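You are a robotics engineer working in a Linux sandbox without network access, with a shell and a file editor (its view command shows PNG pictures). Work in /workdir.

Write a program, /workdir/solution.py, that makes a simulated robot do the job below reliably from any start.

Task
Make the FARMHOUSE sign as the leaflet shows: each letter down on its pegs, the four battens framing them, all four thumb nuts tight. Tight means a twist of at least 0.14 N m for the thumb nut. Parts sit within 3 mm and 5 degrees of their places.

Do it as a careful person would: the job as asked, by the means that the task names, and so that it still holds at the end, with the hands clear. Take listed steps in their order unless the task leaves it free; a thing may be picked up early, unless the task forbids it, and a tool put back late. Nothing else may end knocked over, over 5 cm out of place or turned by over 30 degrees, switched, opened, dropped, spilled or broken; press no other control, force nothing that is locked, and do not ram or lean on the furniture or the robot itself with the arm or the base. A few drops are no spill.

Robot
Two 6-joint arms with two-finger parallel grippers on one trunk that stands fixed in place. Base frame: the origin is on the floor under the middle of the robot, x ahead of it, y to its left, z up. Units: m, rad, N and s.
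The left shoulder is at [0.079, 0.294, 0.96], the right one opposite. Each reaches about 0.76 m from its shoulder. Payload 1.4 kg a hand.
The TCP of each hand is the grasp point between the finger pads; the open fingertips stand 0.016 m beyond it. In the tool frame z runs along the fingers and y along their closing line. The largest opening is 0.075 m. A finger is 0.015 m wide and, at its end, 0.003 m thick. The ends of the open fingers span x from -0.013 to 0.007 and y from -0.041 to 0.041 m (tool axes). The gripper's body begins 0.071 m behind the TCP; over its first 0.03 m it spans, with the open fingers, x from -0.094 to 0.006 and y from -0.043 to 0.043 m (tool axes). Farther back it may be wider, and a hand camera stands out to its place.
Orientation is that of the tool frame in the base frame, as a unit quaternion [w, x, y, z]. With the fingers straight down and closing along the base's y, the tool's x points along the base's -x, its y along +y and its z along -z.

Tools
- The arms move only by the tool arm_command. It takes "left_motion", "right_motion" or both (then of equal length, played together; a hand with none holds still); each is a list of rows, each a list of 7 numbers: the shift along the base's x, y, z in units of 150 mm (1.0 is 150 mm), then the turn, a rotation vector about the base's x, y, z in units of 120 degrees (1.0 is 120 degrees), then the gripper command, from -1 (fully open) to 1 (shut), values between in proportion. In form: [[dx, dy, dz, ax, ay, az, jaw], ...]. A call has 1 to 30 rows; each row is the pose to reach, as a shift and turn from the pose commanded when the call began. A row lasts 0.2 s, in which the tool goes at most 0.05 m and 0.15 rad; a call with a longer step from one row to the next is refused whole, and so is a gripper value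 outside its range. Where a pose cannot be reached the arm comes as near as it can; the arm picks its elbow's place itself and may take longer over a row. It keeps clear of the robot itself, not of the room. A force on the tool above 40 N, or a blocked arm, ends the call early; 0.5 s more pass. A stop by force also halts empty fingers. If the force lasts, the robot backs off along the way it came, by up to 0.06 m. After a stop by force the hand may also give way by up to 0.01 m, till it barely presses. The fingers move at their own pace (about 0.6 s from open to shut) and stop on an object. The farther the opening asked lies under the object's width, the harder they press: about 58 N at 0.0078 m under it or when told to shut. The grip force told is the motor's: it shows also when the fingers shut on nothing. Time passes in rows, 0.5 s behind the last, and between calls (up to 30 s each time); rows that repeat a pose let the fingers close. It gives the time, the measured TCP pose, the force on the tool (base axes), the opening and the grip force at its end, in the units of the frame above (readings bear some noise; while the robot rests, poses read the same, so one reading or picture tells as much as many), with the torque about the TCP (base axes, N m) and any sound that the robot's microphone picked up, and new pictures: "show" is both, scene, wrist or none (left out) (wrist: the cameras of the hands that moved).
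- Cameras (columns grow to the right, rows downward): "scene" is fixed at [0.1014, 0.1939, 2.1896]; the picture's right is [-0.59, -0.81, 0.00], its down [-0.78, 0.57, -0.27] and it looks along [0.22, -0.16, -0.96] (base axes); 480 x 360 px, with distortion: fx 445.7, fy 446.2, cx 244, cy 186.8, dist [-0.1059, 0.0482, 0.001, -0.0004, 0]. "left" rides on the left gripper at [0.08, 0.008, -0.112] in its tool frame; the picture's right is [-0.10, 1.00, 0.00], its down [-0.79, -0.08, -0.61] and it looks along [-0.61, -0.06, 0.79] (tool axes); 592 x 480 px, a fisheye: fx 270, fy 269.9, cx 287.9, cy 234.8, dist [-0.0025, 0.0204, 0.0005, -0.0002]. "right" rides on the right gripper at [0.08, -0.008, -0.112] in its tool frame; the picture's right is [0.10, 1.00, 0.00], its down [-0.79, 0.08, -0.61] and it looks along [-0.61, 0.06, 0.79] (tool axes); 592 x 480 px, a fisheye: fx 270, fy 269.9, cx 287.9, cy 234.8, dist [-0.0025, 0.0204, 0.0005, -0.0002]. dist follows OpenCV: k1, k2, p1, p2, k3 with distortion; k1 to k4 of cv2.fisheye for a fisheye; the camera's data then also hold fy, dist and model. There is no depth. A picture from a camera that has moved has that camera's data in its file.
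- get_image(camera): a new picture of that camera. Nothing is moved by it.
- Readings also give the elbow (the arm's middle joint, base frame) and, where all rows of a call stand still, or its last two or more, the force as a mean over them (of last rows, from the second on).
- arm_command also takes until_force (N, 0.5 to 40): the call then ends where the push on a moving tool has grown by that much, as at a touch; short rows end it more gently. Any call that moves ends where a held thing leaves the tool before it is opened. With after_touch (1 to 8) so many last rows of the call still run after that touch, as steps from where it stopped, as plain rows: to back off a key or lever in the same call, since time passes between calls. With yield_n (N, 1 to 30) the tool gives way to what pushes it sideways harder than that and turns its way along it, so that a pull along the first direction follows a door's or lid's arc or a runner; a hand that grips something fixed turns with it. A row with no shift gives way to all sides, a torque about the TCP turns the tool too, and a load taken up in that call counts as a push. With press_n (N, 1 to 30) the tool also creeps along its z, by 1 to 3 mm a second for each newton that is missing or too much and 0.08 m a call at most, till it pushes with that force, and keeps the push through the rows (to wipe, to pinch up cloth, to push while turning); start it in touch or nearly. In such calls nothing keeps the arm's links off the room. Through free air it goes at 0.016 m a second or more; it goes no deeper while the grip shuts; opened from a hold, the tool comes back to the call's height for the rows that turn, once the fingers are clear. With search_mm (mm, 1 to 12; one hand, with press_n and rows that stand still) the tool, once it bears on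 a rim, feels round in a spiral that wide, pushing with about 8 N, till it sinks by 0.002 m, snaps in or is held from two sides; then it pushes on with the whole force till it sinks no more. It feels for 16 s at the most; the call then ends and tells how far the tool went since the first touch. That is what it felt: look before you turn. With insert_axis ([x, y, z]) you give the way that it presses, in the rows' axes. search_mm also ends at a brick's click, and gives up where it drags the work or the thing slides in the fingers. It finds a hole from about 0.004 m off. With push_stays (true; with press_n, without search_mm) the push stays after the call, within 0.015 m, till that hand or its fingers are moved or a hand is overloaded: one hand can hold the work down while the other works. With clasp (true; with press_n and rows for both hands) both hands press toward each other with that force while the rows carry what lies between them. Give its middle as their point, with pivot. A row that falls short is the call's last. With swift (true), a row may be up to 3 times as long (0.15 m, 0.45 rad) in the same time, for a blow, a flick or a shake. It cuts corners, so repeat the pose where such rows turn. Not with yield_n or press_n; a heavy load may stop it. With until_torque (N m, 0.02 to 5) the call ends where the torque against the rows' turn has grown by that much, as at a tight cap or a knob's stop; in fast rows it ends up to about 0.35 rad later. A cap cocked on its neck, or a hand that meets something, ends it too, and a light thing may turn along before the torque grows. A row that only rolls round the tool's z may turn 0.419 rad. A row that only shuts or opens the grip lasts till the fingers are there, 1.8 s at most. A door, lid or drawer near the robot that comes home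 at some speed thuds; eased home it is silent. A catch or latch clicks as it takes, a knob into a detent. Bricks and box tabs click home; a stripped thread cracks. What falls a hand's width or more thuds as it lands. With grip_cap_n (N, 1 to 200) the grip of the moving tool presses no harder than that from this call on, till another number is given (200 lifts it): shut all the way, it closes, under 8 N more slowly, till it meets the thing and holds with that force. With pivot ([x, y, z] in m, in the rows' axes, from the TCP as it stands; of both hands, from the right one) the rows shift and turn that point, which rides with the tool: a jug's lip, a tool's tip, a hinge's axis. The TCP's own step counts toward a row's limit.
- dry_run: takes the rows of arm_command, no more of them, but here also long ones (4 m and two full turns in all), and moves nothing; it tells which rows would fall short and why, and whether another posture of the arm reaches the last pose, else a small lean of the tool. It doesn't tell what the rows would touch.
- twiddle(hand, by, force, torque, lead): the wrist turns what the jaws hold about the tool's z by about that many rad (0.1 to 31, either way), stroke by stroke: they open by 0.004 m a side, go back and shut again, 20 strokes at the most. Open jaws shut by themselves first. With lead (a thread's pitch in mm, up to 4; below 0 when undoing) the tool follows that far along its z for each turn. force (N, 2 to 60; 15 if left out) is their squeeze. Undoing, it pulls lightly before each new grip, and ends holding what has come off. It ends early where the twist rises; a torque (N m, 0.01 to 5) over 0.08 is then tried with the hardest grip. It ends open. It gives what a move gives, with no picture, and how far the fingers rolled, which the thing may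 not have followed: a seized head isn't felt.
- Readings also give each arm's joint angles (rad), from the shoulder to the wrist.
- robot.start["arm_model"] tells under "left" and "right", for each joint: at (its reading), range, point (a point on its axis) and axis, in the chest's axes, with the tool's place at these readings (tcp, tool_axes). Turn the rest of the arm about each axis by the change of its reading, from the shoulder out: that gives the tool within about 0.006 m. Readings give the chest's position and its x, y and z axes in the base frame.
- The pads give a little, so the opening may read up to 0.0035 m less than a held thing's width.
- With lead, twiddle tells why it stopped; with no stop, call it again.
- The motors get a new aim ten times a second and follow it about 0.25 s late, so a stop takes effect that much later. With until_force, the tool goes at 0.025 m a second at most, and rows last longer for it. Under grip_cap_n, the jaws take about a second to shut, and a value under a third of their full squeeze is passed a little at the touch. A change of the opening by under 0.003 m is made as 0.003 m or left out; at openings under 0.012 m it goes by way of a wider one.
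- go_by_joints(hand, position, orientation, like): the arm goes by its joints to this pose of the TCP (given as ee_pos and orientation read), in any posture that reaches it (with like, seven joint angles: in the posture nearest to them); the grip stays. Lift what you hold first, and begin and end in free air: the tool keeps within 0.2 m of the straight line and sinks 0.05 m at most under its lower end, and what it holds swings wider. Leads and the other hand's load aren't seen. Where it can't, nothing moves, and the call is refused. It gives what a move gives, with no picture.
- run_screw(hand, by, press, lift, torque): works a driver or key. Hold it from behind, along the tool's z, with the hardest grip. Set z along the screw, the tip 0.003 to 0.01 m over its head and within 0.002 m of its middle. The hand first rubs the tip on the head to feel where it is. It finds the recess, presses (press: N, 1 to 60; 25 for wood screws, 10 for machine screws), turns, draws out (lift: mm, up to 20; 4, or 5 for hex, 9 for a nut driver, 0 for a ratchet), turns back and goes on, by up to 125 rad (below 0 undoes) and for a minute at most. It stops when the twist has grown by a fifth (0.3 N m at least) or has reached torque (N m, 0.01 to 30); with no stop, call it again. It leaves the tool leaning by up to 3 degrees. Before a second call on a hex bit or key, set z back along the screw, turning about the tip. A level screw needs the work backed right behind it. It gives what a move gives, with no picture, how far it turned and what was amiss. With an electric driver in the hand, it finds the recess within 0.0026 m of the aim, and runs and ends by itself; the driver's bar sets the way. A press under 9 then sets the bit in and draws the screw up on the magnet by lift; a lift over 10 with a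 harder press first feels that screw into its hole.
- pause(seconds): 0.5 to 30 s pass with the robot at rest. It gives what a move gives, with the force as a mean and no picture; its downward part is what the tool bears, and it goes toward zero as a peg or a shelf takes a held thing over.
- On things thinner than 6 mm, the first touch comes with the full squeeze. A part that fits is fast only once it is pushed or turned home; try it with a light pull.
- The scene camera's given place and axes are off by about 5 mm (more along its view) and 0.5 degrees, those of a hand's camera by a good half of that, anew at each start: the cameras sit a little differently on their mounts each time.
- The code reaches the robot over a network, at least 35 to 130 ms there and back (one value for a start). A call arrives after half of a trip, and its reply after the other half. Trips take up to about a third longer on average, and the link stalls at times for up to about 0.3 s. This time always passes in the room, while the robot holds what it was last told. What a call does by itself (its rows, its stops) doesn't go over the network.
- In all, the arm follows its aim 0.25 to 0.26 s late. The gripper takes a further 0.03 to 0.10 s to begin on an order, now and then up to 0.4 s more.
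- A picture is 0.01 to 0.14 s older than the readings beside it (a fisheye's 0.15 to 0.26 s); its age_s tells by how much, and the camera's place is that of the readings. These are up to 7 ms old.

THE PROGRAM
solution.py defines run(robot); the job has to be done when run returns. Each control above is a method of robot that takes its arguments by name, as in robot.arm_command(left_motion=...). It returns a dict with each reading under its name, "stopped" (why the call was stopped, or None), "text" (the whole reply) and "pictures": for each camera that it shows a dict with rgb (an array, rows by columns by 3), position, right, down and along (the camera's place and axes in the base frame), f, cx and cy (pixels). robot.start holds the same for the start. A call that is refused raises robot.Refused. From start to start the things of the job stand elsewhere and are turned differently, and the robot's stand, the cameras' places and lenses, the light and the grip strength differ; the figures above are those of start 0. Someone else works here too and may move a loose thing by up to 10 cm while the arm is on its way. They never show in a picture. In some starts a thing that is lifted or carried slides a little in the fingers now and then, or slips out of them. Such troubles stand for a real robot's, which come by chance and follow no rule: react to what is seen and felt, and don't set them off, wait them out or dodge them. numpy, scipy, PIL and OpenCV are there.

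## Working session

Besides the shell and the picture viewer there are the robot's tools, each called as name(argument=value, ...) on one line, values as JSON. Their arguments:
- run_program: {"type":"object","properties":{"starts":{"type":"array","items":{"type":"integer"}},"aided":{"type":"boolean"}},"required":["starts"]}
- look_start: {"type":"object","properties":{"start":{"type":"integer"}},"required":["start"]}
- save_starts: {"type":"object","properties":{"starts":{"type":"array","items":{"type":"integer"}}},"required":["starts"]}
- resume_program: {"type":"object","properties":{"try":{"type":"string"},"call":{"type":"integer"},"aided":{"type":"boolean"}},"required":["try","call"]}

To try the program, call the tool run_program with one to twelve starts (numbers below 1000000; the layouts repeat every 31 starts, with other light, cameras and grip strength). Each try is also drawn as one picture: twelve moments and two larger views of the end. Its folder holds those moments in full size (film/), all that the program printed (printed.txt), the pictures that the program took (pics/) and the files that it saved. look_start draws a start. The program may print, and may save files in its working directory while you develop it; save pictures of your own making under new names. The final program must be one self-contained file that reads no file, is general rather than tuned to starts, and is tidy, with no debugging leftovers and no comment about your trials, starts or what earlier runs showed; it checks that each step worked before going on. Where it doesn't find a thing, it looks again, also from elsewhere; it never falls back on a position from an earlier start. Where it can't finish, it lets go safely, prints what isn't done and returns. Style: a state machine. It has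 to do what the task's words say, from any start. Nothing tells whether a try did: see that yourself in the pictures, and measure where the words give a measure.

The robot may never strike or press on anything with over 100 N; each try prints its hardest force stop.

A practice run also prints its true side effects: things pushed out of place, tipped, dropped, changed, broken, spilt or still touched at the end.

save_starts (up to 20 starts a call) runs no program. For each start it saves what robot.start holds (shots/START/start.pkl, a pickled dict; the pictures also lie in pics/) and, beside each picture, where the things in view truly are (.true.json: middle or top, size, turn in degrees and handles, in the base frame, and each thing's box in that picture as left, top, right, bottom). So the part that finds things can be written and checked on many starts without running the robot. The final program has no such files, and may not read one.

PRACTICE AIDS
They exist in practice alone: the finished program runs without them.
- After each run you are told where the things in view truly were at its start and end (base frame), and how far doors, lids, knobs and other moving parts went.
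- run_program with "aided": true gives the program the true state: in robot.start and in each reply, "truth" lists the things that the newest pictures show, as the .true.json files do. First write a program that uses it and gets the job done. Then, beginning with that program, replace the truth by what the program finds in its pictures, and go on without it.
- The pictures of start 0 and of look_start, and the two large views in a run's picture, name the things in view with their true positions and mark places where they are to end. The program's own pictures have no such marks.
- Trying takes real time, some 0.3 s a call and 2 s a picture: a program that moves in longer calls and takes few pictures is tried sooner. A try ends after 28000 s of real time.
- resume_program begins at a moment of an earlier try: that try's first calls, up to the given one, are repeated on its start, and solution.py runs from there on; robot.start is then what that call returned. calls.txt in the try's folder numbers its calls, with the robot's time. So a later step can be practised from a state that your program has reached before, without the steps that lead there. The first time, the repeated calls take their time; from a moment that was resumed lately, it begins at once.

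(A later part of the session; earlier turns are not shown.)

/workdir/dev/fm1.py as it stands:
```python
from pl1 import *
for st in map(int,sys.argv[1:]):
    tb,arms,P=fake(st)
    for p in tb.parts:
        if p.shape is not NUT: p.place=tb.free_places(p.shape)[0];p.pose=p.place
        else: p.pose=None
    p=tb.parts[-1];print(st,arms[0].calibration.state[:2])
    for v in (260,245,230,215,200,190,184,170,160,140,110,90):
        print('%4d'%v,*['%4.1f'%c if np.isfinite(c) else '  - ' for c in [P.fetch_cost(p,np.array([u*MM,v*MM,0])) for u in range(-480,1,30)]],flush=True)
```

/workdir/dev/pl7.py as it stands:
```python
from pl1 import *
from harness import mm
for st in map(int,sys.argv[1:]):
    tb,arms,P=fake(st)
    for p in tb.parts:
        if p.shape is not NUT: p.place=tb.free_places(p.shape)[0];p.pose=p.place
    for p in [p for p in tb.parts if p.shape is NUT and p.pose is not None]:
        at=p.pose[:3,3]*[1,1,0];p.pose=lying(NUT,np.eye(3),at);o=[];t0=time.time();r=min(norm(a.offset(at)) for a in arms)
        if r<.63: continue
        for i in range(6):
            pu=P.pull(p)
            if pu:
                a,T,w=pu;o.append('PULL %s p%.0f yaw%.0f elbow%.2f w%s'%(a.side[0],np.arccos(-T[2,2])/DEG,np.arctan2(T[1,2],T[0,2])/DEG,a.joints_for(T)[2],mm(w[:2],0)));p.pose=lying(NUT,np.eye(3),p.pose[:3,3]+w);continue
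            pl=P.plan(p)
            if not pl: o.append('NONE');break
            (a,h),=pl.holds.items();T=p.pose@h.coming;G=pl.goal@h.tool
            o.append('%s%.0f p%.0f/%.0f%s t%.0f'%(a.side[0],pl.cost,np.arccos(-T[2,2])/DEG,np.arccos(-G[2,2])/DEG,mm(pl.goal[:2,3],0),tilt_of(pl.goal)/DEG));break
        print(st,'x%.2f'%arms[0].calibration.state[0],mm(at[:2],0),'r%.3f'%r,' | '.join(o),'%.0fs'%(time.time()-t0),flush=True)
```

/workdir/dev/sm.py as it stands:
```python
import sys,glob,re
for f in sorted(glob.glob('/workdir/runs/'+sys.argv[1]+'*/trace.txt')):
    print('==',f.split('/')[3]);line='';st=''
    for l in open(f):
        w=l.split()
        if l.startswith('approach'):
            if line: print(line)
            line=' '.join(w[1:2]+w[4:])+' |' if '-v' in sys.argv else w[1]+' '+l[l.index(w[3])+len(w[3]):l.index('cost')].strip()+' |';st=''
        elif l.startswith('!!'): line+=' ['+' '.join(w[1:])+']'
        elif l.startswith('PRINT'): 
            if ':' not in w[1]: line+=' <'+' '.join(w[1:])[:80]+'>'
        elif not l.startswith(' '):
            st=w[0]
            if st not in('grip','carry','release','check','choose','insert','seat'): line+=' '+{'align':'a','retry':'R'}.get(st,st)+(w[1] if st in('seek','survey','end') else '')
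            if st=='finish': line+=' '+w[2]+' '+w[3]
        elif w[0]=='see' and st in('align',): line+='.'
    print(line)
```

View /workdir/v/o.png

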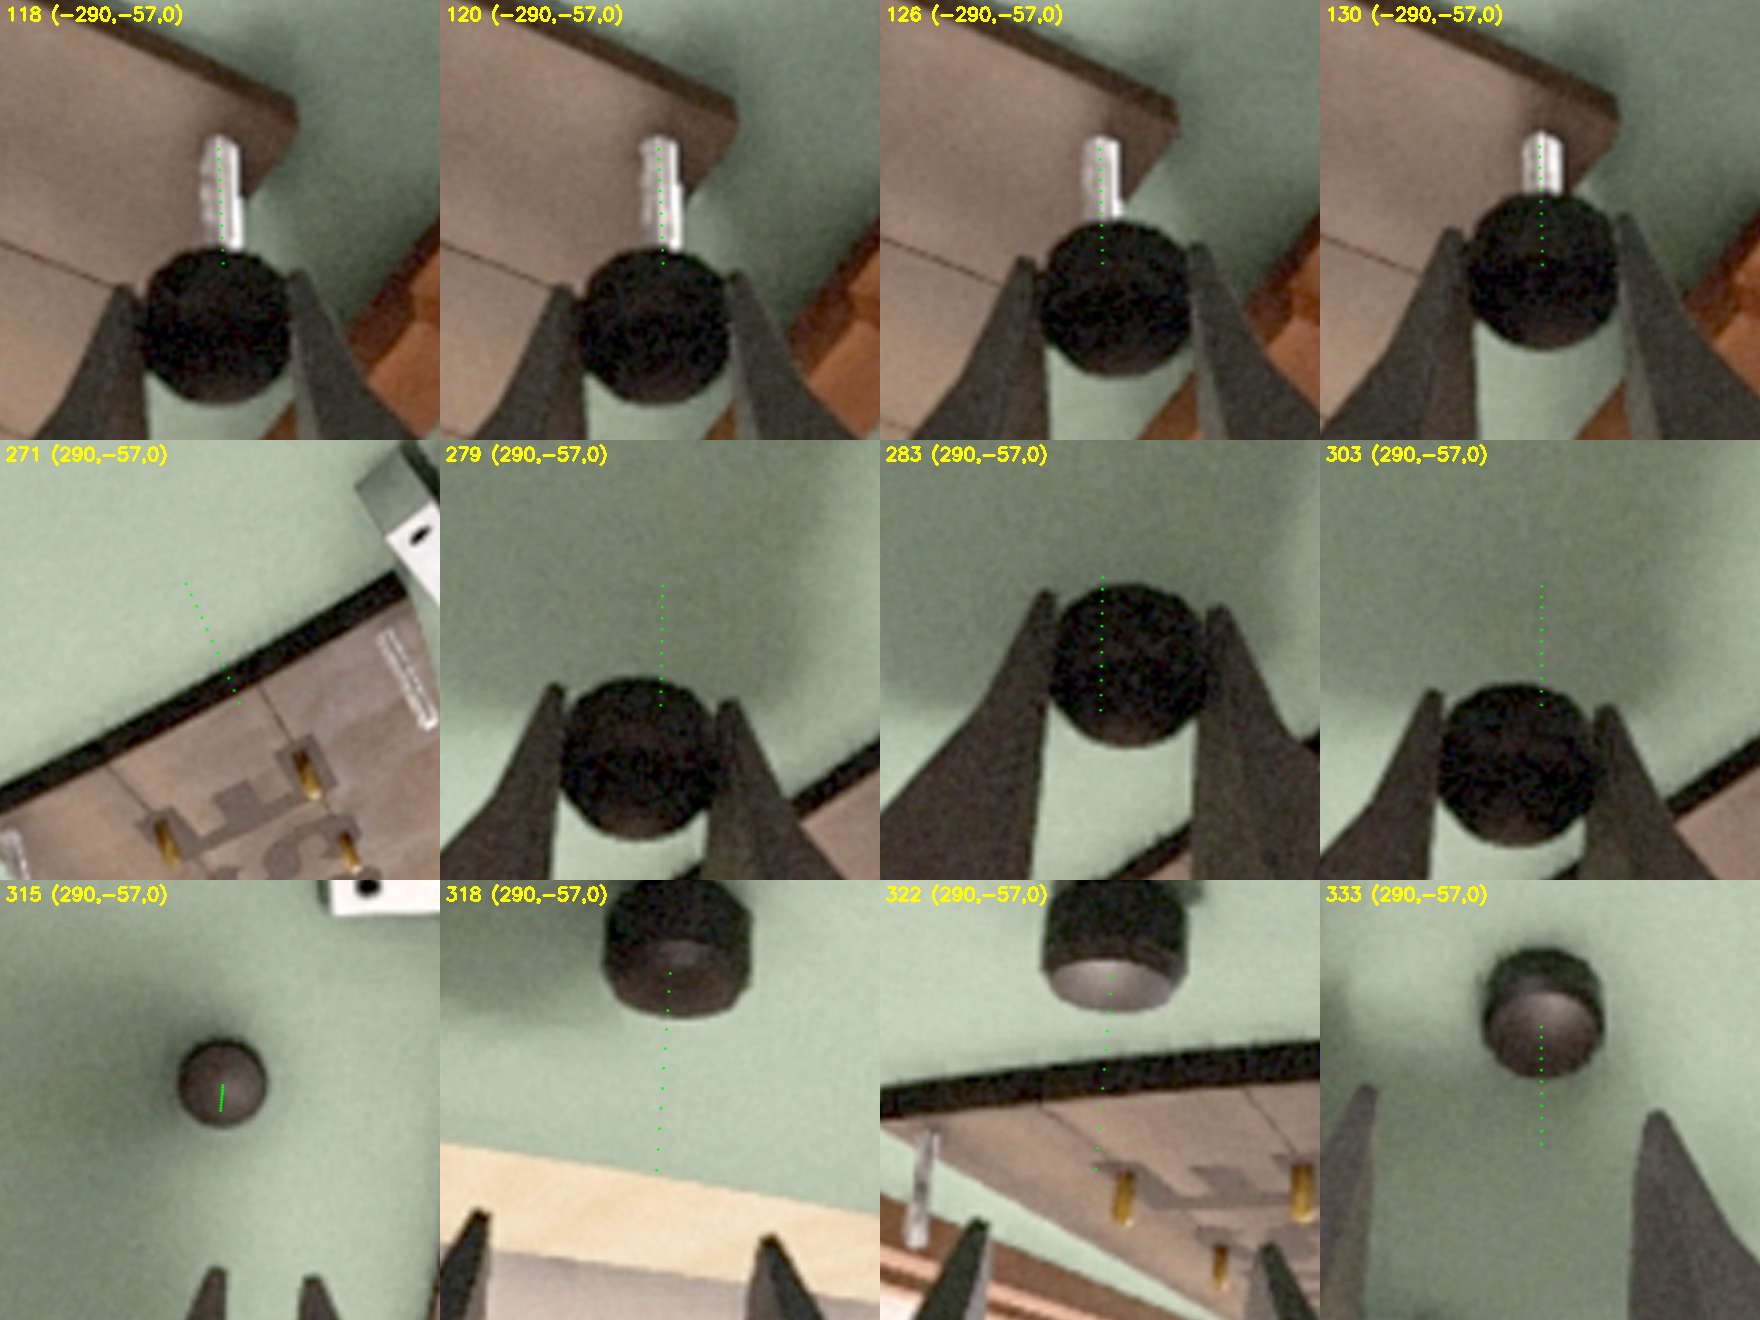

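```bash
cd /workdir/dev; grep -n "STUD_HEIGHT\s*=\|STUD_HEIGHT,.*=\|PEG_HEIGHT" ../src/p2_shapes.py | head -3; (for s in 5 23 13 9 3; do python3 fm1.py $s > /tmp/fm$s.txt & done; wait; for s in 5 23 13; do cat /tmp/fm$s.txt; done); nproc; (for k in 0 1 2 3; do python3 pl7.py $(seq $k 4 30) > /tmp/p7_$k.txt & done; wait; cat /tmp/p7_?.txt | sort -n)
```

```text
96:PEG_HEIGHT, PEG_RADIUS = 14.5 * MM, 2.4 * MM
97:STUD_HEIGHT, STUD_RADIUS = 28.0 * MM, 2.5 * MM
178:PIN = Shape("pin", "pin", [arc(0, 0, 2.5, 0, 360, 8)[:-1]], 2 * PEG_HEIGHT / MM, [], [])
5 [0.5128 0.0092]
 260   -    -    -    -    -    -    -    -    -    -    -    -    -    -    -    -    - 
 245   -    -    -    -    -    -    -    -    -    -    -    -    -    -    -    -    - 
 230   -    -    -    -    -    -    -    -    -    -    -    -    -    -    -    -    - 
 215   -    -    -    -    -   5.6   -    -    -    -    -    -    -    -    -    -    - 
 200   -    -   3.2  2.4  2.0  2.3  2.0  4.8   -    -    -    -    -    -    -    -    - 
 190  4.7  2.6  1.9  1.7  1.5  1.7  1.5  2.4   -    -    -    -    -    -    -    -    - 
 184  3.1  2.0  1.6  1.5  1.3  1.5  1.3   -    -    -    -    -    -    -    -    -    - 
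 170  1.7  1.6  1.2  1.1  1.0  1.1  1.1  1.3  2.4  3.6   -    -    -    -    -    -    - 
 160  1.4  1.8  1.0  1.0  0.9  1.0  0.9  1.1  1.5  1.6  2.1  3.3   -    -    -    -    - 
 140  1.0  1.2  0.9  0.9  0.9  0.8  0.7  0.7  0.7  0.8  0.9  1.1  1.4  2.3   -    -    - 
 110  0.8  0.9  0.5  0.5  0.5  0.5  0.5  0.5  0.5  0.5  0.5  0.5  0.6  0.7  1.0  1.6  3.8
  90  0.5  0.8  0.5  0.5  0.5  0.5  0.5  0.5  0.6  0.7  0.8  1.1  1.6  1.9  2.1  2.5  3.8
23 [0.5172 0.0104]
 260   -    -    -    -    -    -    -    -    -    -    -    -    -    -    -    -    - 
 245   -    -    -    -    -    -    -    -    -    -    -    -    -    -    -    -    - 
 230   -    -    -    -    -    -    -    -    -    -    -    -    -    -    -    -    - 
 215   -    -    -    -    -    -    -    -    -    -    -    -    -    -    -    -    - 
 200   -    -    -   4.6  3.3  3.9  3.4   -    -    -    -    -    -    -    -    -    - 
 190   -    -   3.2  2.2  1.9  2.2  2.0  4.3   -    -    -    -    -    -    -    -    - 
 184   -   3.5  2.2  1.8  1.7  1.9  1.7   -    -    -    -    -    -    -    -    -    - 
 170  2.5  2.1  1.5  1.3  1.2  1.3  1.2  1.6  4.6   -    -    -    -    -    -    -    - 
 160  1.8  2.6  1.2  1.1  1.0  1.1  1.0  1.3  2.2  2.9  3.9   -    -    -    -    -    - 
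 140  1.2  1.4  0.9  0.9  0.9  0.9  0.9  0.9  0.9  1.0  1.2  1.4  1.8  3.7   -    -    - 
 110  0.9  0.9  0.6  0.5  0.5  0.5  0.5  0.5  0.5  0.5  0.5  0.5  0.7  0.9  1.2  2.0   - 
  90  0.6  0.9  0.5  0.5  0.5  0.5  0.5  0.8  0.8  0.9  1.1  1.4  1.8  2.0  2.2  2.7  4.5
13 [ 0.4566 -0.177 ]
 260  2.8  2.7  3.1  4.1   -    -    -    -    -    -    -    -    -    -    -   3.5  2.1
 245  1.6  1.6  1.7  1.8  2.0  2.4  3.9   -    -    -    -    -    -   4.3  2.6  2.1  1.4
 230  1.2  1.2  1.2  1.3  1.4  1.5  1.8  3.8   -    -    -    -   3.7  2.4  2.1  1.8  1.7
 215  0.9  0.9  1.0  1.0  1.0  1.1  1.3  2.2   -    -    -    -   3.2  2.7  2.4  2.2  2.1
 200  0.9  0.9  0.9  0.9  0.9  0.9  1.0  1.7  2.9  5.2   -    -   4.6  3.2  2.9  2.8  2.7
 190  0.7  0.7  0.8  0.9  0.9  0.9  0.9  1.3   -    -    -    -   8.4  5.8  4.8  4.5  4.2
 184  0.6  0.6  0.7  0.7  0.9  0.9  0.9   -    -    -    -    -    -   5.0  4.3  4.0  3.8
 170  0.5  0.7  0.5  0.5  0.6  0.7  0.8  0.9  1.1  2.0  4.7  2.8  1.3  0.9  0.6  0.5  0.5
 160  0.5  0.9  0.5  0.5  0.5  0.5  0.6  0.8  0.9  1.5  4.3  1.5  1.0  0.7  0.5  0.5  0.5
 140  0.5  0.9  0.5  0.5  0.5  0.5  0.5  0.5  0.6  0.9  1.4  0.8  0.6  0.5  0.5  0.5  0.5
 110  0.2  0.5  0.2  0.2  0.3  0.3  0.5  0.5  0.5  0.5  0.6  0.5  0.5  0.5  0.3  0.2  0.2
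  90  0.2  0.3  0.2  0.2  0.2  0.2  0.3  0.4  0.7  1.2  1.9  1.3  0.6  0.3  0.2  0.2  0.2
2
2 x0.41 (-270,338) r0.702 PULL l p54 yaw65 elbow-0.68 w(-24,-71) | l1 p47/47(-372,0) t0 12s
3 x0.47 (-341,247) r0.646 l1 p47/47(-372,-55) t0 2s
5 x0.51 (-369,223) r0.688 PULL l p48 yaw82 elbow-0.68 w(0,-30) | l2 p47/47(-372,-110) t0 5s
5 x0.51 (313,270) r0.715 PULL r p60 yaw91 elbow-0.81 w(0,-75) | r1 p47/47(372,-110) t0 10s
6 x0.47 (-362,228) r0.631 l1 p47/47(-372,-55) t0 3s
6 x0.47 (280,231) r0.649 r2 p47/47(372,-110) t0 2s
8 x0.47 (-306,233) r0.660 l2 p47/47(-372,-110) t0 2s
8 x0.47 (278,280) r0.700 PULL r p57 yaw110 elbow-0.71 w(24,-71) | r1 p47/47(372,-110) t0 12s
9 x0.51 (-308,272) r0.719 PULL l p60 yaw103 elbow-0.76 w(0,-75) | l1 p47/47(-372,-110) t0 7s
11 x0.40 (230,316) r0.655 r2 p47/47(372,-55) t0 3s
12 x0.47 (-268,265) r0.674 l3 p47/47(-372,-55) t0 2s
12 x0.47 (361,199) r0.635 r1 p47/47(372,-110) t0 4s
13 x0.46 (290,301) r0.710 PULL r p60 yaw77 elbow-0.75 w(-30,-60) | r2 p47/47(-372,-110) t0 7s
15 x0.42 (346,265) r0.646 r2 p47/47(372,-55) t0 3s
16 x0.48 (-305,259) r0.695 PULL l p51 yaw99 elbow-0.68 w(0,-66) | l1 p47/47(-372,-55) t0 8s
17 x0.47 (232,275) r0.670 r3 p47/47(372,-110) t0 1s
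20 x0.46 (33,212) r0.635 r2 p47/47(372,-110) t0 1s
21 x0.42 (254,320) r0.682 PULL r p51 yaw90 elbow-0.62 w(0,-60) | r1 p47/47(372,-55) t0 6s
23 x0.52 (-238,260) r0.729 PULL l p60 yaw72 elbow-0.90 w(-50,-56) | PULL l p48 yaw61 elbow-0.63 w(-30,-11) | l2 p47/47(-372,-110) t0 11s
23 x0.52 (291,226) r0.672 r3 p47/47(372,-110) t0 2s
24 x0.46 (297,250) r0.650 r2 p47/47(372,-110) t0 1s
25 x0.46 (337,252) r0.631 r1 p47/47(372,-55) t0 1s
26 x0.41 (298,281) r0.652 r2 p47/47(372,-110) t0 2s
27 x0.47 (-38,217) r0.671 PULL r p51 yaw127 elbow-0.49 w(74,-15) | r4 p47/47(372,-110) t0 6s
28 x0.42 (-345,296) r0.667 l2 p47/47(-372,-55) t0 1s
29 x0.47 (155,217) r0.633 r3 p47/47(372,-110) t0 1s
```

```bash
cd /workdir; python3 - <<'E'
import glob,re,collections
st=collections.defaultdict(lambda:[0,0,0])
for d in sorted(glob.glob('runs/027_*')+glob.glob('runs/029_*')):
    if 'start48' in d: continue
    s=''
    for l in open(d+'/trace.txt'):
        if l[0] not in ' !P': s=l.split()[0]
        m=re.match(r'  see (\d+) (\w) ([\d.]+)/(\d+)',l)
        if m:
            sh,c=float(m[3]),int(m[4]);st[s][0]+=1
            if not(sh>.6 and c>80):
                st[s][1]+=1
                if sh<=.6 and c/max(sh,.01)>150: st[s][2]+=1;print(d[5:],s,l.strip()) if st[s][2]<4 else 0
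for k,v in st.items(): print(k,v)
E
grep -v "^  see" runs/029_start48/trace.txt | grep -c .; grep "^  see 2[4-9]\|^  see 30" runs/029_start48/trace.txt | head -20; python3 dev/sm.py 027
```

```text
027_start31 approach see 119 r 0.35/187 (-1.1,5.0,1.2) o74.1
027_start31 approach see 121 r 0.31/117 (-1.4,4.5,2.1) o74.1
027_start31 carry see 125 r 0.34/150 (-1.9,4.2,3.6) o57.2
027_start31 inspect see 548 l 0.50/473 (0.9,0.5,-1.2) o36.7
027_start31 inspect see 662 l 0.47/426 (-1.2,-0.8,-1.1) o37.4
027_start31 approach see 731 l 0.57/615 (-2.6,-0.5,1.2) o37.2
027_start31 carry see 738 l 0.43/452 (-4.2,-1.9,1.3) o20.3
027_start31 inspect see 751 l 0.49/607 (-0.9,-0.5,0.4) o37.4
027_start31 lay_down see 778 l 0.40/377 (0.6,-1.2,-1.0) o20.3
027_start31 lay_down see 780 l 0.41/381 (-0.3,-1.5,-1.2) o20.3
027_start31 lay_down see 808 l 0.52/474 (1.8,-4.5,-2.5) o20.3
027_start31 carry see 872 r 0.50/306 (-0.6,0.3,-2.7) o20.5
027_start41 wake see 3 l 0.20/174 (0.5,-11.6,-27.7) o74.9
027_start49 align see 1180 l 0.39/87 (-2.4,-0.9,0.3) o20.4
027_start49 align see 1182 l 0.43/90 (-2.5,-1.0,0.2) o20.4
027_start49 align see 1184 l 0.39/84 (-2.4,-0.4,-0.4) o20.4
027_start49 seek see 1205 l 0.29/224 (-1.1,0.8,1.2) o30.3
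027_start49 seek see 1207 l 0.28/130 (-1.7,-1.9,-0.3) o30.3
027_start49 seek see 1210 l 0.33/72 (-0.4,-2.1,-0.1) o30.3
027_start49 survey see 1215 r 0.47/156 (1.5,1.2,0.1) o30.7
027_start49 survey see 1228 l 0.27/160 (-1.1,-3.0,-0.6) o30.3
027_start49 survey see 1232 l 0.45/326 (-1.6,-3.9,-1.9) o30.3
wake [39, 1, 1]
calibrate [152, 0, 0]
survey [903, 282, 15]
approach [571, 223, 23]
carry [271, 110, 10]
align [1249, 4, 4]
check [135, 0, 0]
seek [149, 21, 9]
inspect [370, 235, 91]
lay_down [124, 71, 43]
tighten [8, 0, 0]
drag [17, 17, 0]
engage [56, 0, 0]
399
  see 26 r 0.92/427 (1.4,-1.1,-0.9) o74.9
  see 28 r 0.92/406 (0.7,0.6,-0.1) o74.9
  see 30 r 0.95/624 (0.3,1.7,0.5) o74.9
  see 240 l 0.96/376 (5.3,4.8,4.9) o20.4
  see 249 l 0.23/211 (-2.0,1.6,-1.3) o31.7
  see 254 r 0.00/0 (0.0,0.0,0.0) o37.0
  see 257 r 0.27/57 (-1.3,1.7,-0.8) o37.0
  see 264 r 0.17/44 (0.5,0.1,-0.5) o37.0
  see 266 r 0.12/21 (0.9,0.1,-0.8) o37.0
  see 271 r 0.12/25 (-0.1,0.3,-0.5) o20.9
  see 273 r 0.20/50 (0.1,0.0,-1.8) o20.9
  see 275 r 0.19/46 (1.6,-0.2,-1.8) o20.9
  see 277 r 0.18/44 (2.1,-1.6,-0.8) o20.9
  see 279 r 0.16/37 (0.5,-1.0,-0.6) o20.9
  see 281 r 0.17/40 (1.4,-0.2,-0.8) o20.9
  see 283 r 0.13/22 (2.3,-1.1,-0.7) o20.9
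  see 285 r 0.16/38 (2.3,0.9,-1.3) o20.9
  see 287 r 0.20/45 (1.4,-0.2,-1.3) o20.9
  see 289 r 0.16/27 (0.5,-0.3,-1.0) o20.9
  see 291 r 0.16/37 (2.1,-0.9,-2.1) o20.6
== 027_start31
 wake calibrate survey26 vet
54 H | a..... vet vet
90 M | a.. vet vet vet
115 O | a.... vet
144 R | a... vet
172 U | [Lost the U does not show where it should be 176] recover let_go seek177 vet
183 U | a... vet
208 A | a... R a.... vet
251 S | a.. vet
276 F | a.... vet
304 E | a.. vet
329 short batten | a.. R a.... R a... vet
373 short batten | a..... vet
407 long batten | a.... vet
442 long batten | a.... R a............ R a........ R a.... choose_nut inspect choose_nut vet
527 thumb nut stop | lay_down choose_nut inspect choose_nut vet
552 thumb nut | a... engage run_down choose_nut inspect choose_nut vet
593 thumb nut | a..... engage run_down choose_nut inspect choose_nut vet
639 thumb nut stop | lay_down choose_nut inspect choose_nut vet
670 thumb nut | a... engage R a.. engage run_down [Lost the thumb nut does not show where it should be 710] recover let_go seek713 choose_nut inspect choose_nut vet
727 thumb nut stop | lay_down choose_nut inspect choose_nut vet
766 thumb nut stop | lay_down choose_nut inspect choose_nut vet
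795 thumb nut stop | lay_down choose_nut inspect choose_nut vet
825 thumb nut | a.. engage run_down [Trouble the move ended early: out of reach 848] recover let_go choose_nut inspect choose_nut vet
862 thumb nut stop | lay_down choose_nut inspect choose_nut vet
892 thumb nut | a.... engage run_down tighten tighten tighten tighten tighten finish t1726 rt5218 <The sign is finished.> end1038
== 027_start32
 wake calibrate survey25 vet
56 H | a.... vet
84 M | a.. vet
107 O | a..... vet
136 R | a... vet
162 A | a... vet
187 S | a.... vet
216 F | a... vet
242 E | a... vet vet vet
275 U stop | lay_down vet vet vet vet
301 U stop | lay_down vet
323 U | a....... seek355 survey361 vet
382 short batten | a.. R a.... [Trouble the short batten is not down on its place 414] recover let_go vet
419 short batten | a..... vet
448 short batten | a... vet
480 long batten | a.......... R a.... [Trouble the long batten is not down on its place 526] recover let_go vet
536 long batten | a.......... vet
579 long batten | [Trouble the long batten lies otherwise than planned 586] recover let_go vet
596 long batten | [Lost the long batten does not show where it should be 600] recover let_go seek602 vet
614 long batten | a...... choose_nut inspect choose_nut vet
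670 thumb nut stop | lay_down choose_nut inspect choose_nut vet choose_nut vet choose_nut vet choose_nut vet choose_nut vet choose_nut vet choose_nut vet choose_nut vet choose_nut vet choose_nut vet choose_nut vet choose_nut vet choose_nut vet choose_nut vet choose_nut vet choose_nut vet choose_nut vet choose_nut vet choose_nut vet choose_nut vet choose_nut vet choose_nut vet choose_nut vet choose_nut vet choose_nut vet choose_nut vet choose_nut vet choose_nut vet
741 thumb nut stop | lay_down choose_nut inspect choose_nut vet
769 thumb nut | a... engage run_down choose_nut inspect choose_nut inspect choose_nut vet
814 thumb nut stop | lay_down choose_nut vet
836 thumb nut | a... engage run_down choose_nut inspect choose_nut vet
879 thumb nut stop | lay_down choose_nut inspect choose_nut vet
909 thumb nut | a.. engage run_down choose_nut inspect choose_nut vet
951 thumb nut | a...... engage R a... engage run_down [Lost the thumb nut does not show where it should be 1000] recover let_go seek1003 survey1010 seek1059 survey1059 seek1107 survey1107 choose_nut inspect choose_nut seek1165 choose_nut inspect choose_nut seek1191 choose_nut inspect choose_nut finish t1980 rt5363 <Not done: thumb nut, thumb nut, thumb nut, thumb nut> end1219
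== 027_start35
 wake calibrate survey26 vet
56 H | a... vet
82 M | a... R a.. vet
115 O | a.. vet
139 R | a... vet
166 U | a... vet
191 A | a.. vet
216 S | a.. vet
240 F | a.... vet
269 E | a... vet
296 short batten | a.... vet
323 short batten | a... vet
353 long batten | a...... vet
392 long batten | a........ R a........ choose_nut inspect choose_nut vet
452 thumb nut | a.. engage R a.. engage R a.. engage R a.. engage R a... engage R a... engage run_down choose_nut inspect choose_nut vet
583 thumb nut | a... engage run_down choose_nut inspect choose_nut vet
624 thumb nut stop | lay_down choose_nut inspect choose_nut vet
655 thumb nut | a... engage run_down choose_nut inspect choose_nut vet
695 thumb nut stop | lay_down choose_nut inspect choose_nut vet
731 thumb nut | a.... engage run_down tighten tighten tighten tighten tighten finish t1614 rt4984 <The sign is finished.> end834
== 027_start38
 wake calibrate survey26 vet
53 H | a... vet vet vet vet vet vet vet
86 M | [Trouble the move ended early: out of reach 92] recover let_go vet vet
100 O | a... vet
125 R | a....... vet
159 M | [Trouble the move ended early: out of reach 164] recover let_go vet vet vet
173 U | [Lost the U does not show where it should be 178] recover let_go seek179 vet
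185 U | a.... R a.. R a.... R a... R a.. R a.... R a.. vet
264 A | a.... vet vet vet
298 F | a... vet
325 E | a.. vet
349 M stop | lay_down vet
372 M | a... vet vet vet
400 S stop | [Trouble the move ended early: out of reach 407] recover let_go vet vet vet vet vet vet vet vet vet vet vet vet vet vet vet vet vet vet vet vet doubt seek430 vet vet vet vet
441 S | a.... vet
471 short batten | a...... vet
502 short batten | a.. vet
532 long batten | a........ doubt seek565 vet
578 long batten | a.............. R a.... choose_nut inspect choose_nut vet
646 thumb nut | a.. engage run_down choose_nut inspect choose_nut vet
688 thumb nut | a.. engage R a.. engage R a.. engage R a... engage R a.. engage R a... engage R a... engage R a.. engage R a... engage R [Trouble the thumb nut does not go onto its pins 861] recover set_aside let_go seek864 choose_nut inspect choose_nut seek886 choose_nut inspect choose_nut vet
898 thumb nut stop | lay_down choose_nut inspect choose_nut vet
928 thumb nut | a.. engage R a.. engage R a.. engage R a.... engage R a... engage R a.. engage R a.. engage R a.. engage R a.. engage R [Trouble the thumb nut does not go onto its pins 1098] recover set_aside let_go seek1101 survey1108 choose_nut inspect [Lost the thumb nut does not show where it should be 1131] recover let_go seek1132 survey1139 choose_nut inspect choose_nut vet
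1173 thumb nut stop | lay_down choose_nut inspect choose_nut vet
1202 thumb nut | a.. engage run_down choose_nut inspect choose_nut vet
1253 thumb nut stop | [Lost the thumb nut does not show where it should be 1259] recover let_go seek1260 choose_nut inspect choose_nut vet
1285 thumb nut stop | [Lost the thumb nut does not show where it should be 1288] recover let_go seek1289 survey1296 choose_nut inspect [Lost the thumb nut does not show where it should be 1340] recover let_go seek1341 survey1349 choose_nut inspect choose_nut vet
1387 thumb nut stop | [Trouble the move ended early: out of reach 1391] recover let_go choose_nut vet
1398 thumb nut stop | [Trouble the move ended early: out of reach 1402] recover let_go end1405
== 027_start41
 wake calibrate survey30 vet vet vet vet
61 H | a.. R a.. vet
94 M | a... R a.. vet
127 O | a.. vet
151 R | a....... vet
185 U | a... vet vet vet vet
215 A | a.. vet
239 S | a.. vet
263 F | a..... vet
294 E | a.. vet
318 short batten | a... R a.... vet
355 short batten | a.. vet
384 long batten | a.............. R a.... R a.......... R a.......... vet
483 long batten | a...... choose_nut inspect choose_nut vet
526 thumb nut | a... engage run_down choose_nut inspect choose_nut vet
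567 thumb nut | a... engage run_down choose_nut inspect choose_nut vet choose_nut vet choose_nut vet
618 thumb nut | a... engage run_down [Trouble the move ended early: out of reach 642] recover let_go choose_nut inspect choose_nut vet
655 thumb nut stop | lay_down choose_nut inspect choose_nut vet
681 thumb nut | a... engage R a.. engage R [Refused row 22 steps farther than a row can; nothing moved 725] recover set_aside let_go seek727 choose_nut inspect choose_nut vet choose_nut vet choose_nut vet choose_nut vet choose_nut vet choose_nut vet choose_nut vet
757 thumb nut stop | [Trouble the fingers missed the thumb nut 766] recover let_go choose_nut vet choose_nut vet choose_nut vet
775 thumb nut stop | [Lost the thumb nut does not show where it should be 778] recover let_go seek779 survey788 choose_nut inspect choose_nut vet
828 thumb nut stop | [Lost the thumb nut does not show where it should be 833] recover let_go seek834 choose_nut inspect [Lost the thumb nut does not show where it should be 850] recover let_go seek851 choose_nut inspect choose_nut vet
876 thumb nut stop | [Lost the thumb nut does not show where it should be 881] recover let_go seek882 survey888 choose_nut inspect choose_nut seek912 survey919 choose_nut inspect [Lost the thumb nut does not show where it should be 932] recover let_go seek933 survey940 [Trouble the move ended early: stopped in row 11 (right hand): the arm was blocked; the commanded pose is now the measured one 971] recover let_go seek971 survey971 choose_nut inspect [Trouble the move ended early: out of reach 1011] recover let_go choose_nut inspect [Trouble the move ended early: out of reach 1014] recover let_go choose_nut inspect [Trouble the move ended early: out of reach 1017] recover let_go end1017
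== 027_start46
 wake calibrate survey26 vet
52 H | a.. vet vet vet vet vet
81 M | a.. vet
104 O | a..... vet
133 R | a..... vet
163 U | a... vet
192 A | a... vet
219 S | a... vet
245 F | a.... vet
274 E | a..... vet
304 short batten | a....... [Trouble the short batten is not down on its place 336] recover let_go vet
341 short batten | a... vet
366 short batten | a.. vet
394 long batten | a...... vet
431 long batten | a.............. R a.... choose_nut inspect choose_nut vet
491 thumb nut | a.. engage R a.. engage R a.. engage R a.... engage R a.... engage R a.. engage R a.. engage R a... engage R a.. engage R [Trouble the thumb nut does not go onto its pins 667] recover set_aside let_go seek670 choose_nut inspect choose_nut vet
690 thumb nut | [Lost the thumb nut does not show where it should be 693] recover let_go seek694 choose_nut inspect choose_nut vet
709 thumb nut | a... engage R a... engage R a... engage R a... engage R a... engage R a..... engage R a.. engage R a...... engage R a..... engage R [Trouble the thumb nut does not go onto its pins 904] recover set_aside let_go seek907 survey914 seek966 survey966 choose_nut inspect choose_nut vet
990 thumb nut | [Trouble the thumb nut sits otherwise in the fingers than planned 1000] recover set_aside let_go seek1003 choose_nut inspect choose_nut vet
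1024 thumb nut stop | [Lost the thumb nut does not show where it should be 1027] recover let_go seek1028 choose_nut inspect choose_nut seek1045 survey1052 choose_nut inspect choose_nut vet
1059 thumb nut | a....... engage R a... engage R a... engage run_down [Lost the thumb nut does not show where it should be 1131] recover let_go seek1134 survey1142 choose_nut inspect choose_nut seek1172 survey1179 [Trouble the move ended early: stopped in row 10 (right hand): the arm was blocked; the commanded pose is now the measured one 1214] recover let_go seek1214 survey1214 seek1263 survey1263 choose_nut inspect choose_nut vet
1296 thumb nut | [Lost the thumb nut does not show where it should be 1299] recover let_go seek1300 survey1307 seek1355 survey1355 choose_nut inspect choose_nut vet
1384 thumb nut stop | lay_down choose_nut inspect choose_nut vet
1414 thumb nut | a....... engage R a....... engage R a....... engage R a....... engage R a....... engage R a....... engage R a....... engage R a....... engage R a....... engage R [Trouble the thumb nut does not go onto its pins 1668] recover set_aside let_go seek1671 survey1678 [Trouble the move ended early: stopped in row 9 (right hand): the arm was blocked; the commanded pose is now the measured one 1711] recover let_go seek1711 survey1711 seek1760 survey1760 seek1810 survey1810 seek1859 survey1859 finish t3900 rt9201 <Not done: thumb nut, thumb nut, thumb nut, thumb nut> end1912
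== 027_start49
 wake calibrate survey26 vet
56 H | a... vet vet vet
84 M | a.. vet
107 O | a... vet
132 R | a...... vet
164 U | a... vet
190 A | a... vet
216 S | a.. vet
240 F | a..... vet
275 E | a... seek298 survey298 vet
312 short batten | a... vet
338 short batten | a... R a....... R a..... R a... vet
408 long batten | a.... vet
443 long batten | a.... R a.............. R a........ [Trouble the long batten is not down on its place 515] recover let_go vet
525 long batten | a...... [Trouble the long batten is not down on its place 556] recover let_go vet
566 long batten | a........ choose_nut inspect choose_nut vet
609 thumb nut | a... engage run_down choose_nut inspect choose_nut vet
655 thumb nut | a.... engage R a.. engage R a.. engage R a.. engage R a.. engage R a.... engage R a... engage R a.. engage R a... engage R [Trouble the thumb nut does not go onto its pins 832] recover set_aside let_go seek835 survey842 [Trouble the move ended early: stopped in row 10 (right hand): the arm was blocked; the commanded pose is now the measured one 873] recover let_go seek873 survey873 seek923 survey923 choose_nut inspect choose_nut vet
946 thumb nut stop | lay_down choose_nut inspect choose_nut vet
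973 thumb nut | a....... engage R a....... engage R a....... engage R a..... engage R a.... engage R a.... engage R a.... engage R a..... engage R a.... engage R [Trouble the thumb nut does not go onto its pins 1200] recover set_aside let_go seek1203 survey1210 [Trouble the move ended early: stopped in row 11 (right hand): the arm was blocked (forearm on something outside); the commanded pose is now the measured one 1244] recover let_go seek1244 survey1244 choose_nut inspect choose_nut seek1279 [Trouble the move ended early: out of reach 1280] recover let_go seek1280 survey1289 choose_nut inspect choose_nut vet
1350 thumb nut stop | lay_down choose_nut inspect choose_nut vet
1380 thumb nut | a.. engage run_down choose_nut inspect choose_nut vet
1429 thumb nut stop | [Lost the thumb nut does not show where it should be 1432] recover let_go seek1433 survey1440 choose_nut inspect choose_nut inspect [Lost the thumb nut does not show where it should be 1467] recover let_go seek1468 survey1475 choose_nut vet
1487 thumb nut stop | [Lost the thumb nut does not show where it should be 1491] recover let_go seek1492 survey1499 [Trouble the move ended early: stopped in row 8 (right hand): the arm was blocked; the commanded pose is now the measured one 1533] recover let_go seek1533 survey1533 seek1582 survey1582 choose_nut inspect choose_nut seek1630 survey1637 choose_nut inspect [Lost the thumb nut does not show where it should be 1646] recover let_go end1647
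== 027_start55
 wake calibrate survey26 vet
55 H | a... vet vet vet
83 O | a.. vet
106 R | a... vet
134 A | a.. vet
157 S | a.... vet
185 F | a.... vet
213 E | a... vet
239 U stop | lay_down vet vet vet
264 U | a... vet
291 M stop | lay_down vet vet
316 M | a..... seek342 survey342 vet
353 short batten | a... vet
380 short batten | a...... vet
416 long batten | a.... vet
452 long batten | [Lost the long batten does not show where it should be 455] recover let_go seek457 vet
470 long batten | a........ R a........ [Trouble the long batten is not down on its place 519] recover let_go vet
529 long batten | a.... choose_nut inspect choose_nut vet
568 thumb nut stop | lay_down choose_nut inspect choose_nut vet
596 thumb nut | a... engage R a.. engage R a.. engage R a.. engage R a... engage R a.. engage R a.. engage R a.. engage R a... engage R [Trouble the thumb nut does not go onto its pins 767] recover set_aside let_go seek770 survey777 seek827 survey827 choose_nut inspect choose_nut vet
878 thumb nut stop | lay_down choose_nut inspect choose_nut vet
904 thumb nut | a....... engage R a....... engage R a....... engage R a....... engage R a....... engage R a....... engage R a....... engage R a....... engage R a....... engage R [Trouble the thumb nut does not go onto its pins 1158] recover set_aside let_go seek1160 choose_nut inspect choose_nut vet
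1173 thumb nut stop | lay_down choose_nut inspect choose_nut vet choose_nut vet
1214 thumb nut stop | lay_down choose_nut inspect choose_nut vet choose_nut vet
1253 thumb nut stop | lay_down choose_nut inspect choose_nut vet
1284 thumb nut | a....... engage R a....... engage R a....... engage R a....... engage R a....... engage R a....... engage R a....... engage R a....... engage R a....... engage R [Trouble the thumb nut does not go onto its pins 1540] recover set_aside let_go seek1542 survey1549 seek1600 survey1600 choose_nut inspect choose_nut vet
1630 thumb nut stop | lay_down choose_nut inspect choose_nut vet
1660 thumb nut | a....... engage run_down choose_nut inspect choose_nut vet
1710 thumb nut stop | lay_down choose_nut inspect choose_nut vet
1737 thumb nut | a... engage R a.. engage R a... engage run_down choose_nut inspect choose_nut vet
1825 thumb nut stop | [Lost the thumb nut does not show where it should be 1828] recover let_go seek1829 survey1836 choose_nut inspect choose_nut seek1892 survey1900 seek1950 survey1950 choose_nut inspect [Lost the thumb nut does not show where it should be 1960] recover let_go seek1961 survey1968 seek2015 survey2015 seek2065 survey2065 choose_nut inspect [Lost the thumb nut does not show where it should be 2079] recover let_go seek2080 survey2087 choose_nut inspect choose_nut finish t4300 rt10658 <Not done: thumb nut, thumb nut, thumb nut, thumb nut> end2114
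```

```bash
cd /workdir; for d in runs/027_*; do grep -B9 -A14 "!! Trouble the .* not down" $d/trace.txt | grep -v "^  see\|^PRINT\|^recover\|^let_go\|^choose\|^vet" | cut -c1-150; done; echo; for d in runs/027_*; do grep -A4 "^check" $d/trace.txt | grep "fit .*batten" ; done | cut -c1-110
```

```text
    fit short batten 0.94/100 (-0.5,3.3,30.0) (-0.9,3.3,30.7) tilt0.4
insert 408 t526 rt1334 
    move 409 (-0.1,-2.1,-7.5) F[-1.2, 0.1, 2.5]
seat 409 t528 rt1344 
    move 410 (-1.3,-0.4,-0.9) F[-0.9, 0.6, 8.1]
release 410 t531 rt1363 
check 413 t535 rt1377 
    fit short batten 0.92/145 (-1.8,2.1,-1.2) (-1.8,2.1,-0.7) tilt0.3
!! Trouble the short batten is not down on its place 414
approach 419 t537 rt1383 short batten  cost0.1 at(288,2,9) yaw90 tilt0 right w20 o31 p10 l-0
    fit short batten 0.95/148 (-0.2,0.2,-1.6) (-0.2,0.2,-0.8) tilt0.5
    fit short batten 0.95/147 (-0.2,0.2,0.1) (-0.4,0.2,0.1) tilt0.5
grip 425 t544 rt1399 
carry 427 t547 rt1415 
    fit short batten 0.97/103 (-0.1,-1.1,0.1) (0.1,-1.1,-0.4) tilt0.2
--
    move 520 (0.2,-0.1,-4.9) F[0.0, -0.1, 3.9]
seat 520 t647 rt1915 
    move 521 (0.4,-0.9,0.3) F[-0.1, -0.9, 9.4] (0.9,-1.5,0.3) F[0.3, -2.7, 9.4]
release 521 t650 rt1933 
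check 524 t654 rt1953 
    fit long batten 1.00/88 (0.2,-0.9,-3.9) tilt1.8
    fit long batten 1.00/108 (-0.1,-0.6,-1.5) tilt0.3
!! Trouble the long batten is not down on its place 526
approach 536 t657 rt1969 long batten  cost0.1 at(0,-58,9) yaw0 tilt0 left w20 o36 p10 l-0 right w20 o36 p10 l0
    fit long batten 1.00/102 (0.0,1.1,0.1) tilt0.2
    fit long batten 1.00/110 (-0.1,-0.2,-1.5) tilt0.5
    fit long batten 1.00/88 (0.0,0.1,0.1) tilt0.2
    fit long batten 1.00/92 (-0.0,-0.0,0.1) tilt0.5
    fit short batten 0.97/102 (-2.4,1.4,28.9) (-3.0,1.4,28.9) tilt0.3
insert 328 t418 rt1110 
    move 329 (-0.2,-0.4,-0.3) F[-1.5, 0.4, 6.9]
seat 331 t428 rt1141 
    move 332 (-1.1,1.0,-0.1) F[-0.7, 0.4, 7.5]
release 332 t430 rt1150 
check 335 t435 rt1159 
    fit short batten 0.94/137 (-1.8,1.6,-2.0) (-1.7,1.6,-0.7) tilt0.7
!! Trouble the short batten is not down on its place 336
approach 341 t436 rt1163 short batten  cost0.1 at(288,2,9) yaw90 tilt0 right w20 o31 p10 l0
    fit short batten 0.92/144 (1.5,-3.0,2.8) (2.1,-3.0,2.0) tilt0.4
    fit short batten 0.93/142 (-1.6,2.7,-4.2) (-2.2,2.7,-2.5) tilt0.5
grip 347 t443 rt1172 
carry 349 t446 rt1180 
    fit short batten 0.96/98 (0.4,-0.6,0.6) (-0.2,-0.6,0.7) tilt0.8
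    move 509 (-0.8,1.8,-9.8) F[0.6, -1.1, 2.8] (-1.4,1.5,-11.1) F[2.3, -0.2, 3.1]
seat 509 t656 rt2005 
    move 510 (1.4,-0.4,0.3) F[2.4, -0.4, 11.5] (1.8,1.4,0.5) F[5.4, 0.1, 11.9]
release 510 t658 rt2016 
check 513 t662 rt2025 
    fit long batten 0.94/136 (-0.5,0.1,5.0) tilt1.9
    fit long batten 1.00/106 (0.0,0.3,0.1) tilt0.1
!! Trouble the long batten is not down on its place 515
approach 525 t666 rt2033 long batten  cost0.2 at(-0,57,9) yaw0 tilt0 left w20 o36 p10 l-0 right w20 o36 p10 l0
    fit long batten 0.96/132 (1.6,-0.6,-2.1) tilt2.3
    fit long batten 1.00/110 (0.1,-0.0,0.9) tilt0.4
    fit long batten 1.00/99 (-0.1,0.1,2.6) tilt0.8
    fit long batten 1.00/94 (0.0,0.2,0.2) tilt1.0
--
    move 550 (1.1,-1.0,-11.6) F[1.4, -1.3, 3.2] (-0.5,-0.1,-11.1) F[1.7, 0.4, 2.7]
seat 550 t689 rt2107 
    move 551 (0.1,-0.5,0.5) F[-10.0, 1.0, 7.5] (0.2,0.7,1.7) F[-9.0, -0.4, 8.2]
release 551 t691 rt2122 
check 554 t696 rt2138 
    fit long batten 0.93/144 (-3.9,-1.4,3.7) tilt4.6
    fit long batten 1.00/108 (0.0,0.2,0.4) tilt0.1
!! Trouble the long batten is not down on its place 556
approach 566 t699 rt2153 long batten  cost0.4 at(-2,57,9) yaw0 tilt0 left w20 o31 p0 l0 right w20 o36 p10 l-0
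    fit long batten 1.00/104 (0.0,0.6,-1.0) tilt1.3
    fit long batten 1.00/124 (-0.0,-1.0,-2.1) tilt0.3
    fit long batten 1.00/97 (0.2,-0.1,-5.0) tilt3.1
    fit long batten 1.00/107 (0.0,0.9,2.1) tilt0.2
    move 511 (1.1,0.8,-1.4) F[2.1, 0.0, 8.0] (0.3,-0.0,0.1) F[4.6, 0.9, 11.0]
seat 513 t665 rt1810 
    move 514 (1.0,1.4,0.9) F[8.2, -0.7, 2.3] (0.8,1.1,2.3) F[10.6, 0.6, 3.7]
release 514 t667 rt1826 
check 517 t671 rt1842 
    fit long batten 1.00/108 (0.1,-0.4,-2.0) tilt1.9
    fit long batten 0.93/134 (6.5,-0.4,7.1) tilt3.4
!! Trouble the long batten is not down on its place 519
approach 529 t675 rt1858 long batten  cost0.2 at(3,57,9) yaw0 tilt0 left w20 o31 p10 l0 right w20 o36 p10 l-0
    fit long batten 0.96/117 (0.7,-0.7,0.9) tilt2.8
    fit long batten 0.93/136 (2.5,0.1,1.7) tilt2.7
    fit long batten 1.00/107 (-0.0,0.8,1.0) tilt0.9
    fit long batten 0.93/130 (1.6,-0.4,0.3) tilt1.1

    fit short batten 0.91/134 (0.8,0.1,0.3) (0.3,0.1,0.6) tilt0.3
    fit short batten 0.92/144 (0.4,-1.0,2.2) (0.6,-1.0,0.6) tilt0.8
    fit long batten 1.00/103 (-0.0,-0.4,1.2) tilt0.4
    fit long batten 1.00/118 (0.0,-0.0,0.0) tilt0.2
    fit long batten 0.92/134 (-1.0,0.0,1.4) tilt1.9
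    fit long batten 1.00/113 (-0.0,-0.8,-0.0) tilt0.0
    fit short batten 0.92/145 (-1.8,2.1,-1.2) (-1.8,2.1,-0.7) tilt0.3
    fit short batten 0.98/154 (-0.8,1.3,-1.1) (-0.9,1.3,-0.6) tilt0.3
    fit short batten 0.91/142 (1.0,0.1,0.1) (1.1,0.1,-0.3) tilt1.1
    fit long batten 1.00/88 (0.2,-0.9,-3.9) tilt1.8
    fit long batten 1.00/108 (-0.1,-0.6,-1.5) tilt0.3
    fit long batten 1.00/110 (-0.0,0.0,0.7) tilt0.4
    fit long batten 1.00/113 (-0.1,-0.7,-1.5) tilt0.3
    fit long batten 1.00/104 (0.0,-0.4,-0.1) tilt0.4
    fit long batten 1.00/110 (0.0,0.0,0.8) tilt0.6
    fit short batten 0.90/140 (-0.2,0.7,0.2) (-0.7,0.7,0.2) tilt0.3
    fit short batten 0.90/141 (1.1,0.7,-0.0) (1.7,0.7,-0.3) tilt0.6
    fit long batten 1.00/111 (0.0,0.6,-0.7) tilt0.5
    fit long batten 1.00/107 (0.0,-0.2,0.7) tilt0.2
    fit long batten 0.94/134 (-0.0,-1.0,2.3) tilt2.4
    fit long batten 1.00/102 (-0.1,-0.9,0.7) tilt1.3
    fit short batten 0.90/137 (-0.5,0.3,-0.1) (-0.7,0.3,0.1) tilt0.9
    fit short batten 0.96/150 (0.9,0.7,0.1) (0.4,0.7,-0.4) tilt0.8
    fit long batten 0.98/112 (0.0,0.1,-0.6) tilt0.3
    fit long batten 1.00/110 (-0.0,0.7,-1.1) tilt0.3
    fit long batten 1.00/112 (-0.0,-0.2,-0.1) tilt0.4
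    fit long batten 1.00/115 (0.0,-0.6,-0.5) tilt0.1
    fit short batten 0.86/134 (-1.1,1.0,-0.5) (-1.3,1.0,-0.1) tilt0.2
    fit short batten 0.93/141 (-0.0,-1.4,0.8) (0.3,-1.4,0.8) tilt0.4
    fit long batten 0.97/126 (-3.3,0.2,1.0) tilt2.3
    fit long batten 1.00/112 (0.0,-0.5,-0.3) tilt0.1
    fit long batten 1.00/101 (0.0,-0.8,-1.0) tilt0.3
    fit long batten 0.97/156 (0.7,-0.5,2.7) tilt0.9
    fit short batten 0.94/137 (-1.8,1.6,-2.0) (-1.7,1.6,-0.7) tilt0.7
    fit short batten 0.94/143 (-0.6,1.2,-1.0) (-0.9,1.2,-0.3) tilt0.4
    fit short batten 0.91/136 (-0.4,0.3,-0.6) (-0.8,0.3,-0.2) tilt0.2
    fit long batten 1.00/116 (0.0,0.4,-0.3) tilt0.1
    fit long batten 1.00/106 (-0.0,0.4,-1.6) tilt0.3
    fit long batten 1.00/103 (0.1,-0.9,-2.6) tilt1.5
    fit long batten 0.94/131 (0.9,2.9,2.4) tilt7.8
    fit short batten 0.94/146 (-0.2,-0.0,2.1) (-0.8,-0.0,0.4) tilt1.0
    fit short batten 0.89/127 (-0.6,1.4,-1.2) (-0.9,1.4,-0.5) tilt0.4
    fit long batten 0.93/128 (1.1,0.2,-1.2) tilt0.6
    fit long batten 1.00/112 (0.0,-0.9,-0.5) tilt0.3
    fit long batten 0.94/136 (-0.5,0.1,5.0) tilt1.9
    fit long batten 1.00/106 (0.0,0.3,0.1) tilt0.1
    fit long batten 0.93/144 (-3.9,-1.4,3.7) tilt4.6
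    fit long batten 1.00/108 (0.0,0.2,0.4) tilt0.1
    fit long batten 1.00/106 (0.2,0.0,-3.6) tilt2.2
    fit long batten 1.00/114 (-0.0,-1.0,-1.5) tilt0.5
    fit short batten 0.89/139 (-0.3,0.4,0.4) (0.2,0.4,-0.1) tilt0.6
    fit short batten 0.89/139 (-0.8,0.4,-0.4) (-1.0,0.4,0.1) tilt0.6
    fit long batten 1.00/115 (0.1,0.1,-1.5) tilt0.3
    fit long batten 1.00/111 (-0.0,-0.3,-1.0) tilt0.2
    fit long batten 1.00/108 (0.1,-0.4,-2.0) tilt1.9
    fit long batten 0.93/134 (6.5,-0.4,7.1) tilt3.4
    fit long batten 1.00/119 (0.0,-0.3,0.0) tilt0.5
    fit long batten 0.96/131 (-0.0,-3.0,0.5) tilt8.1
```

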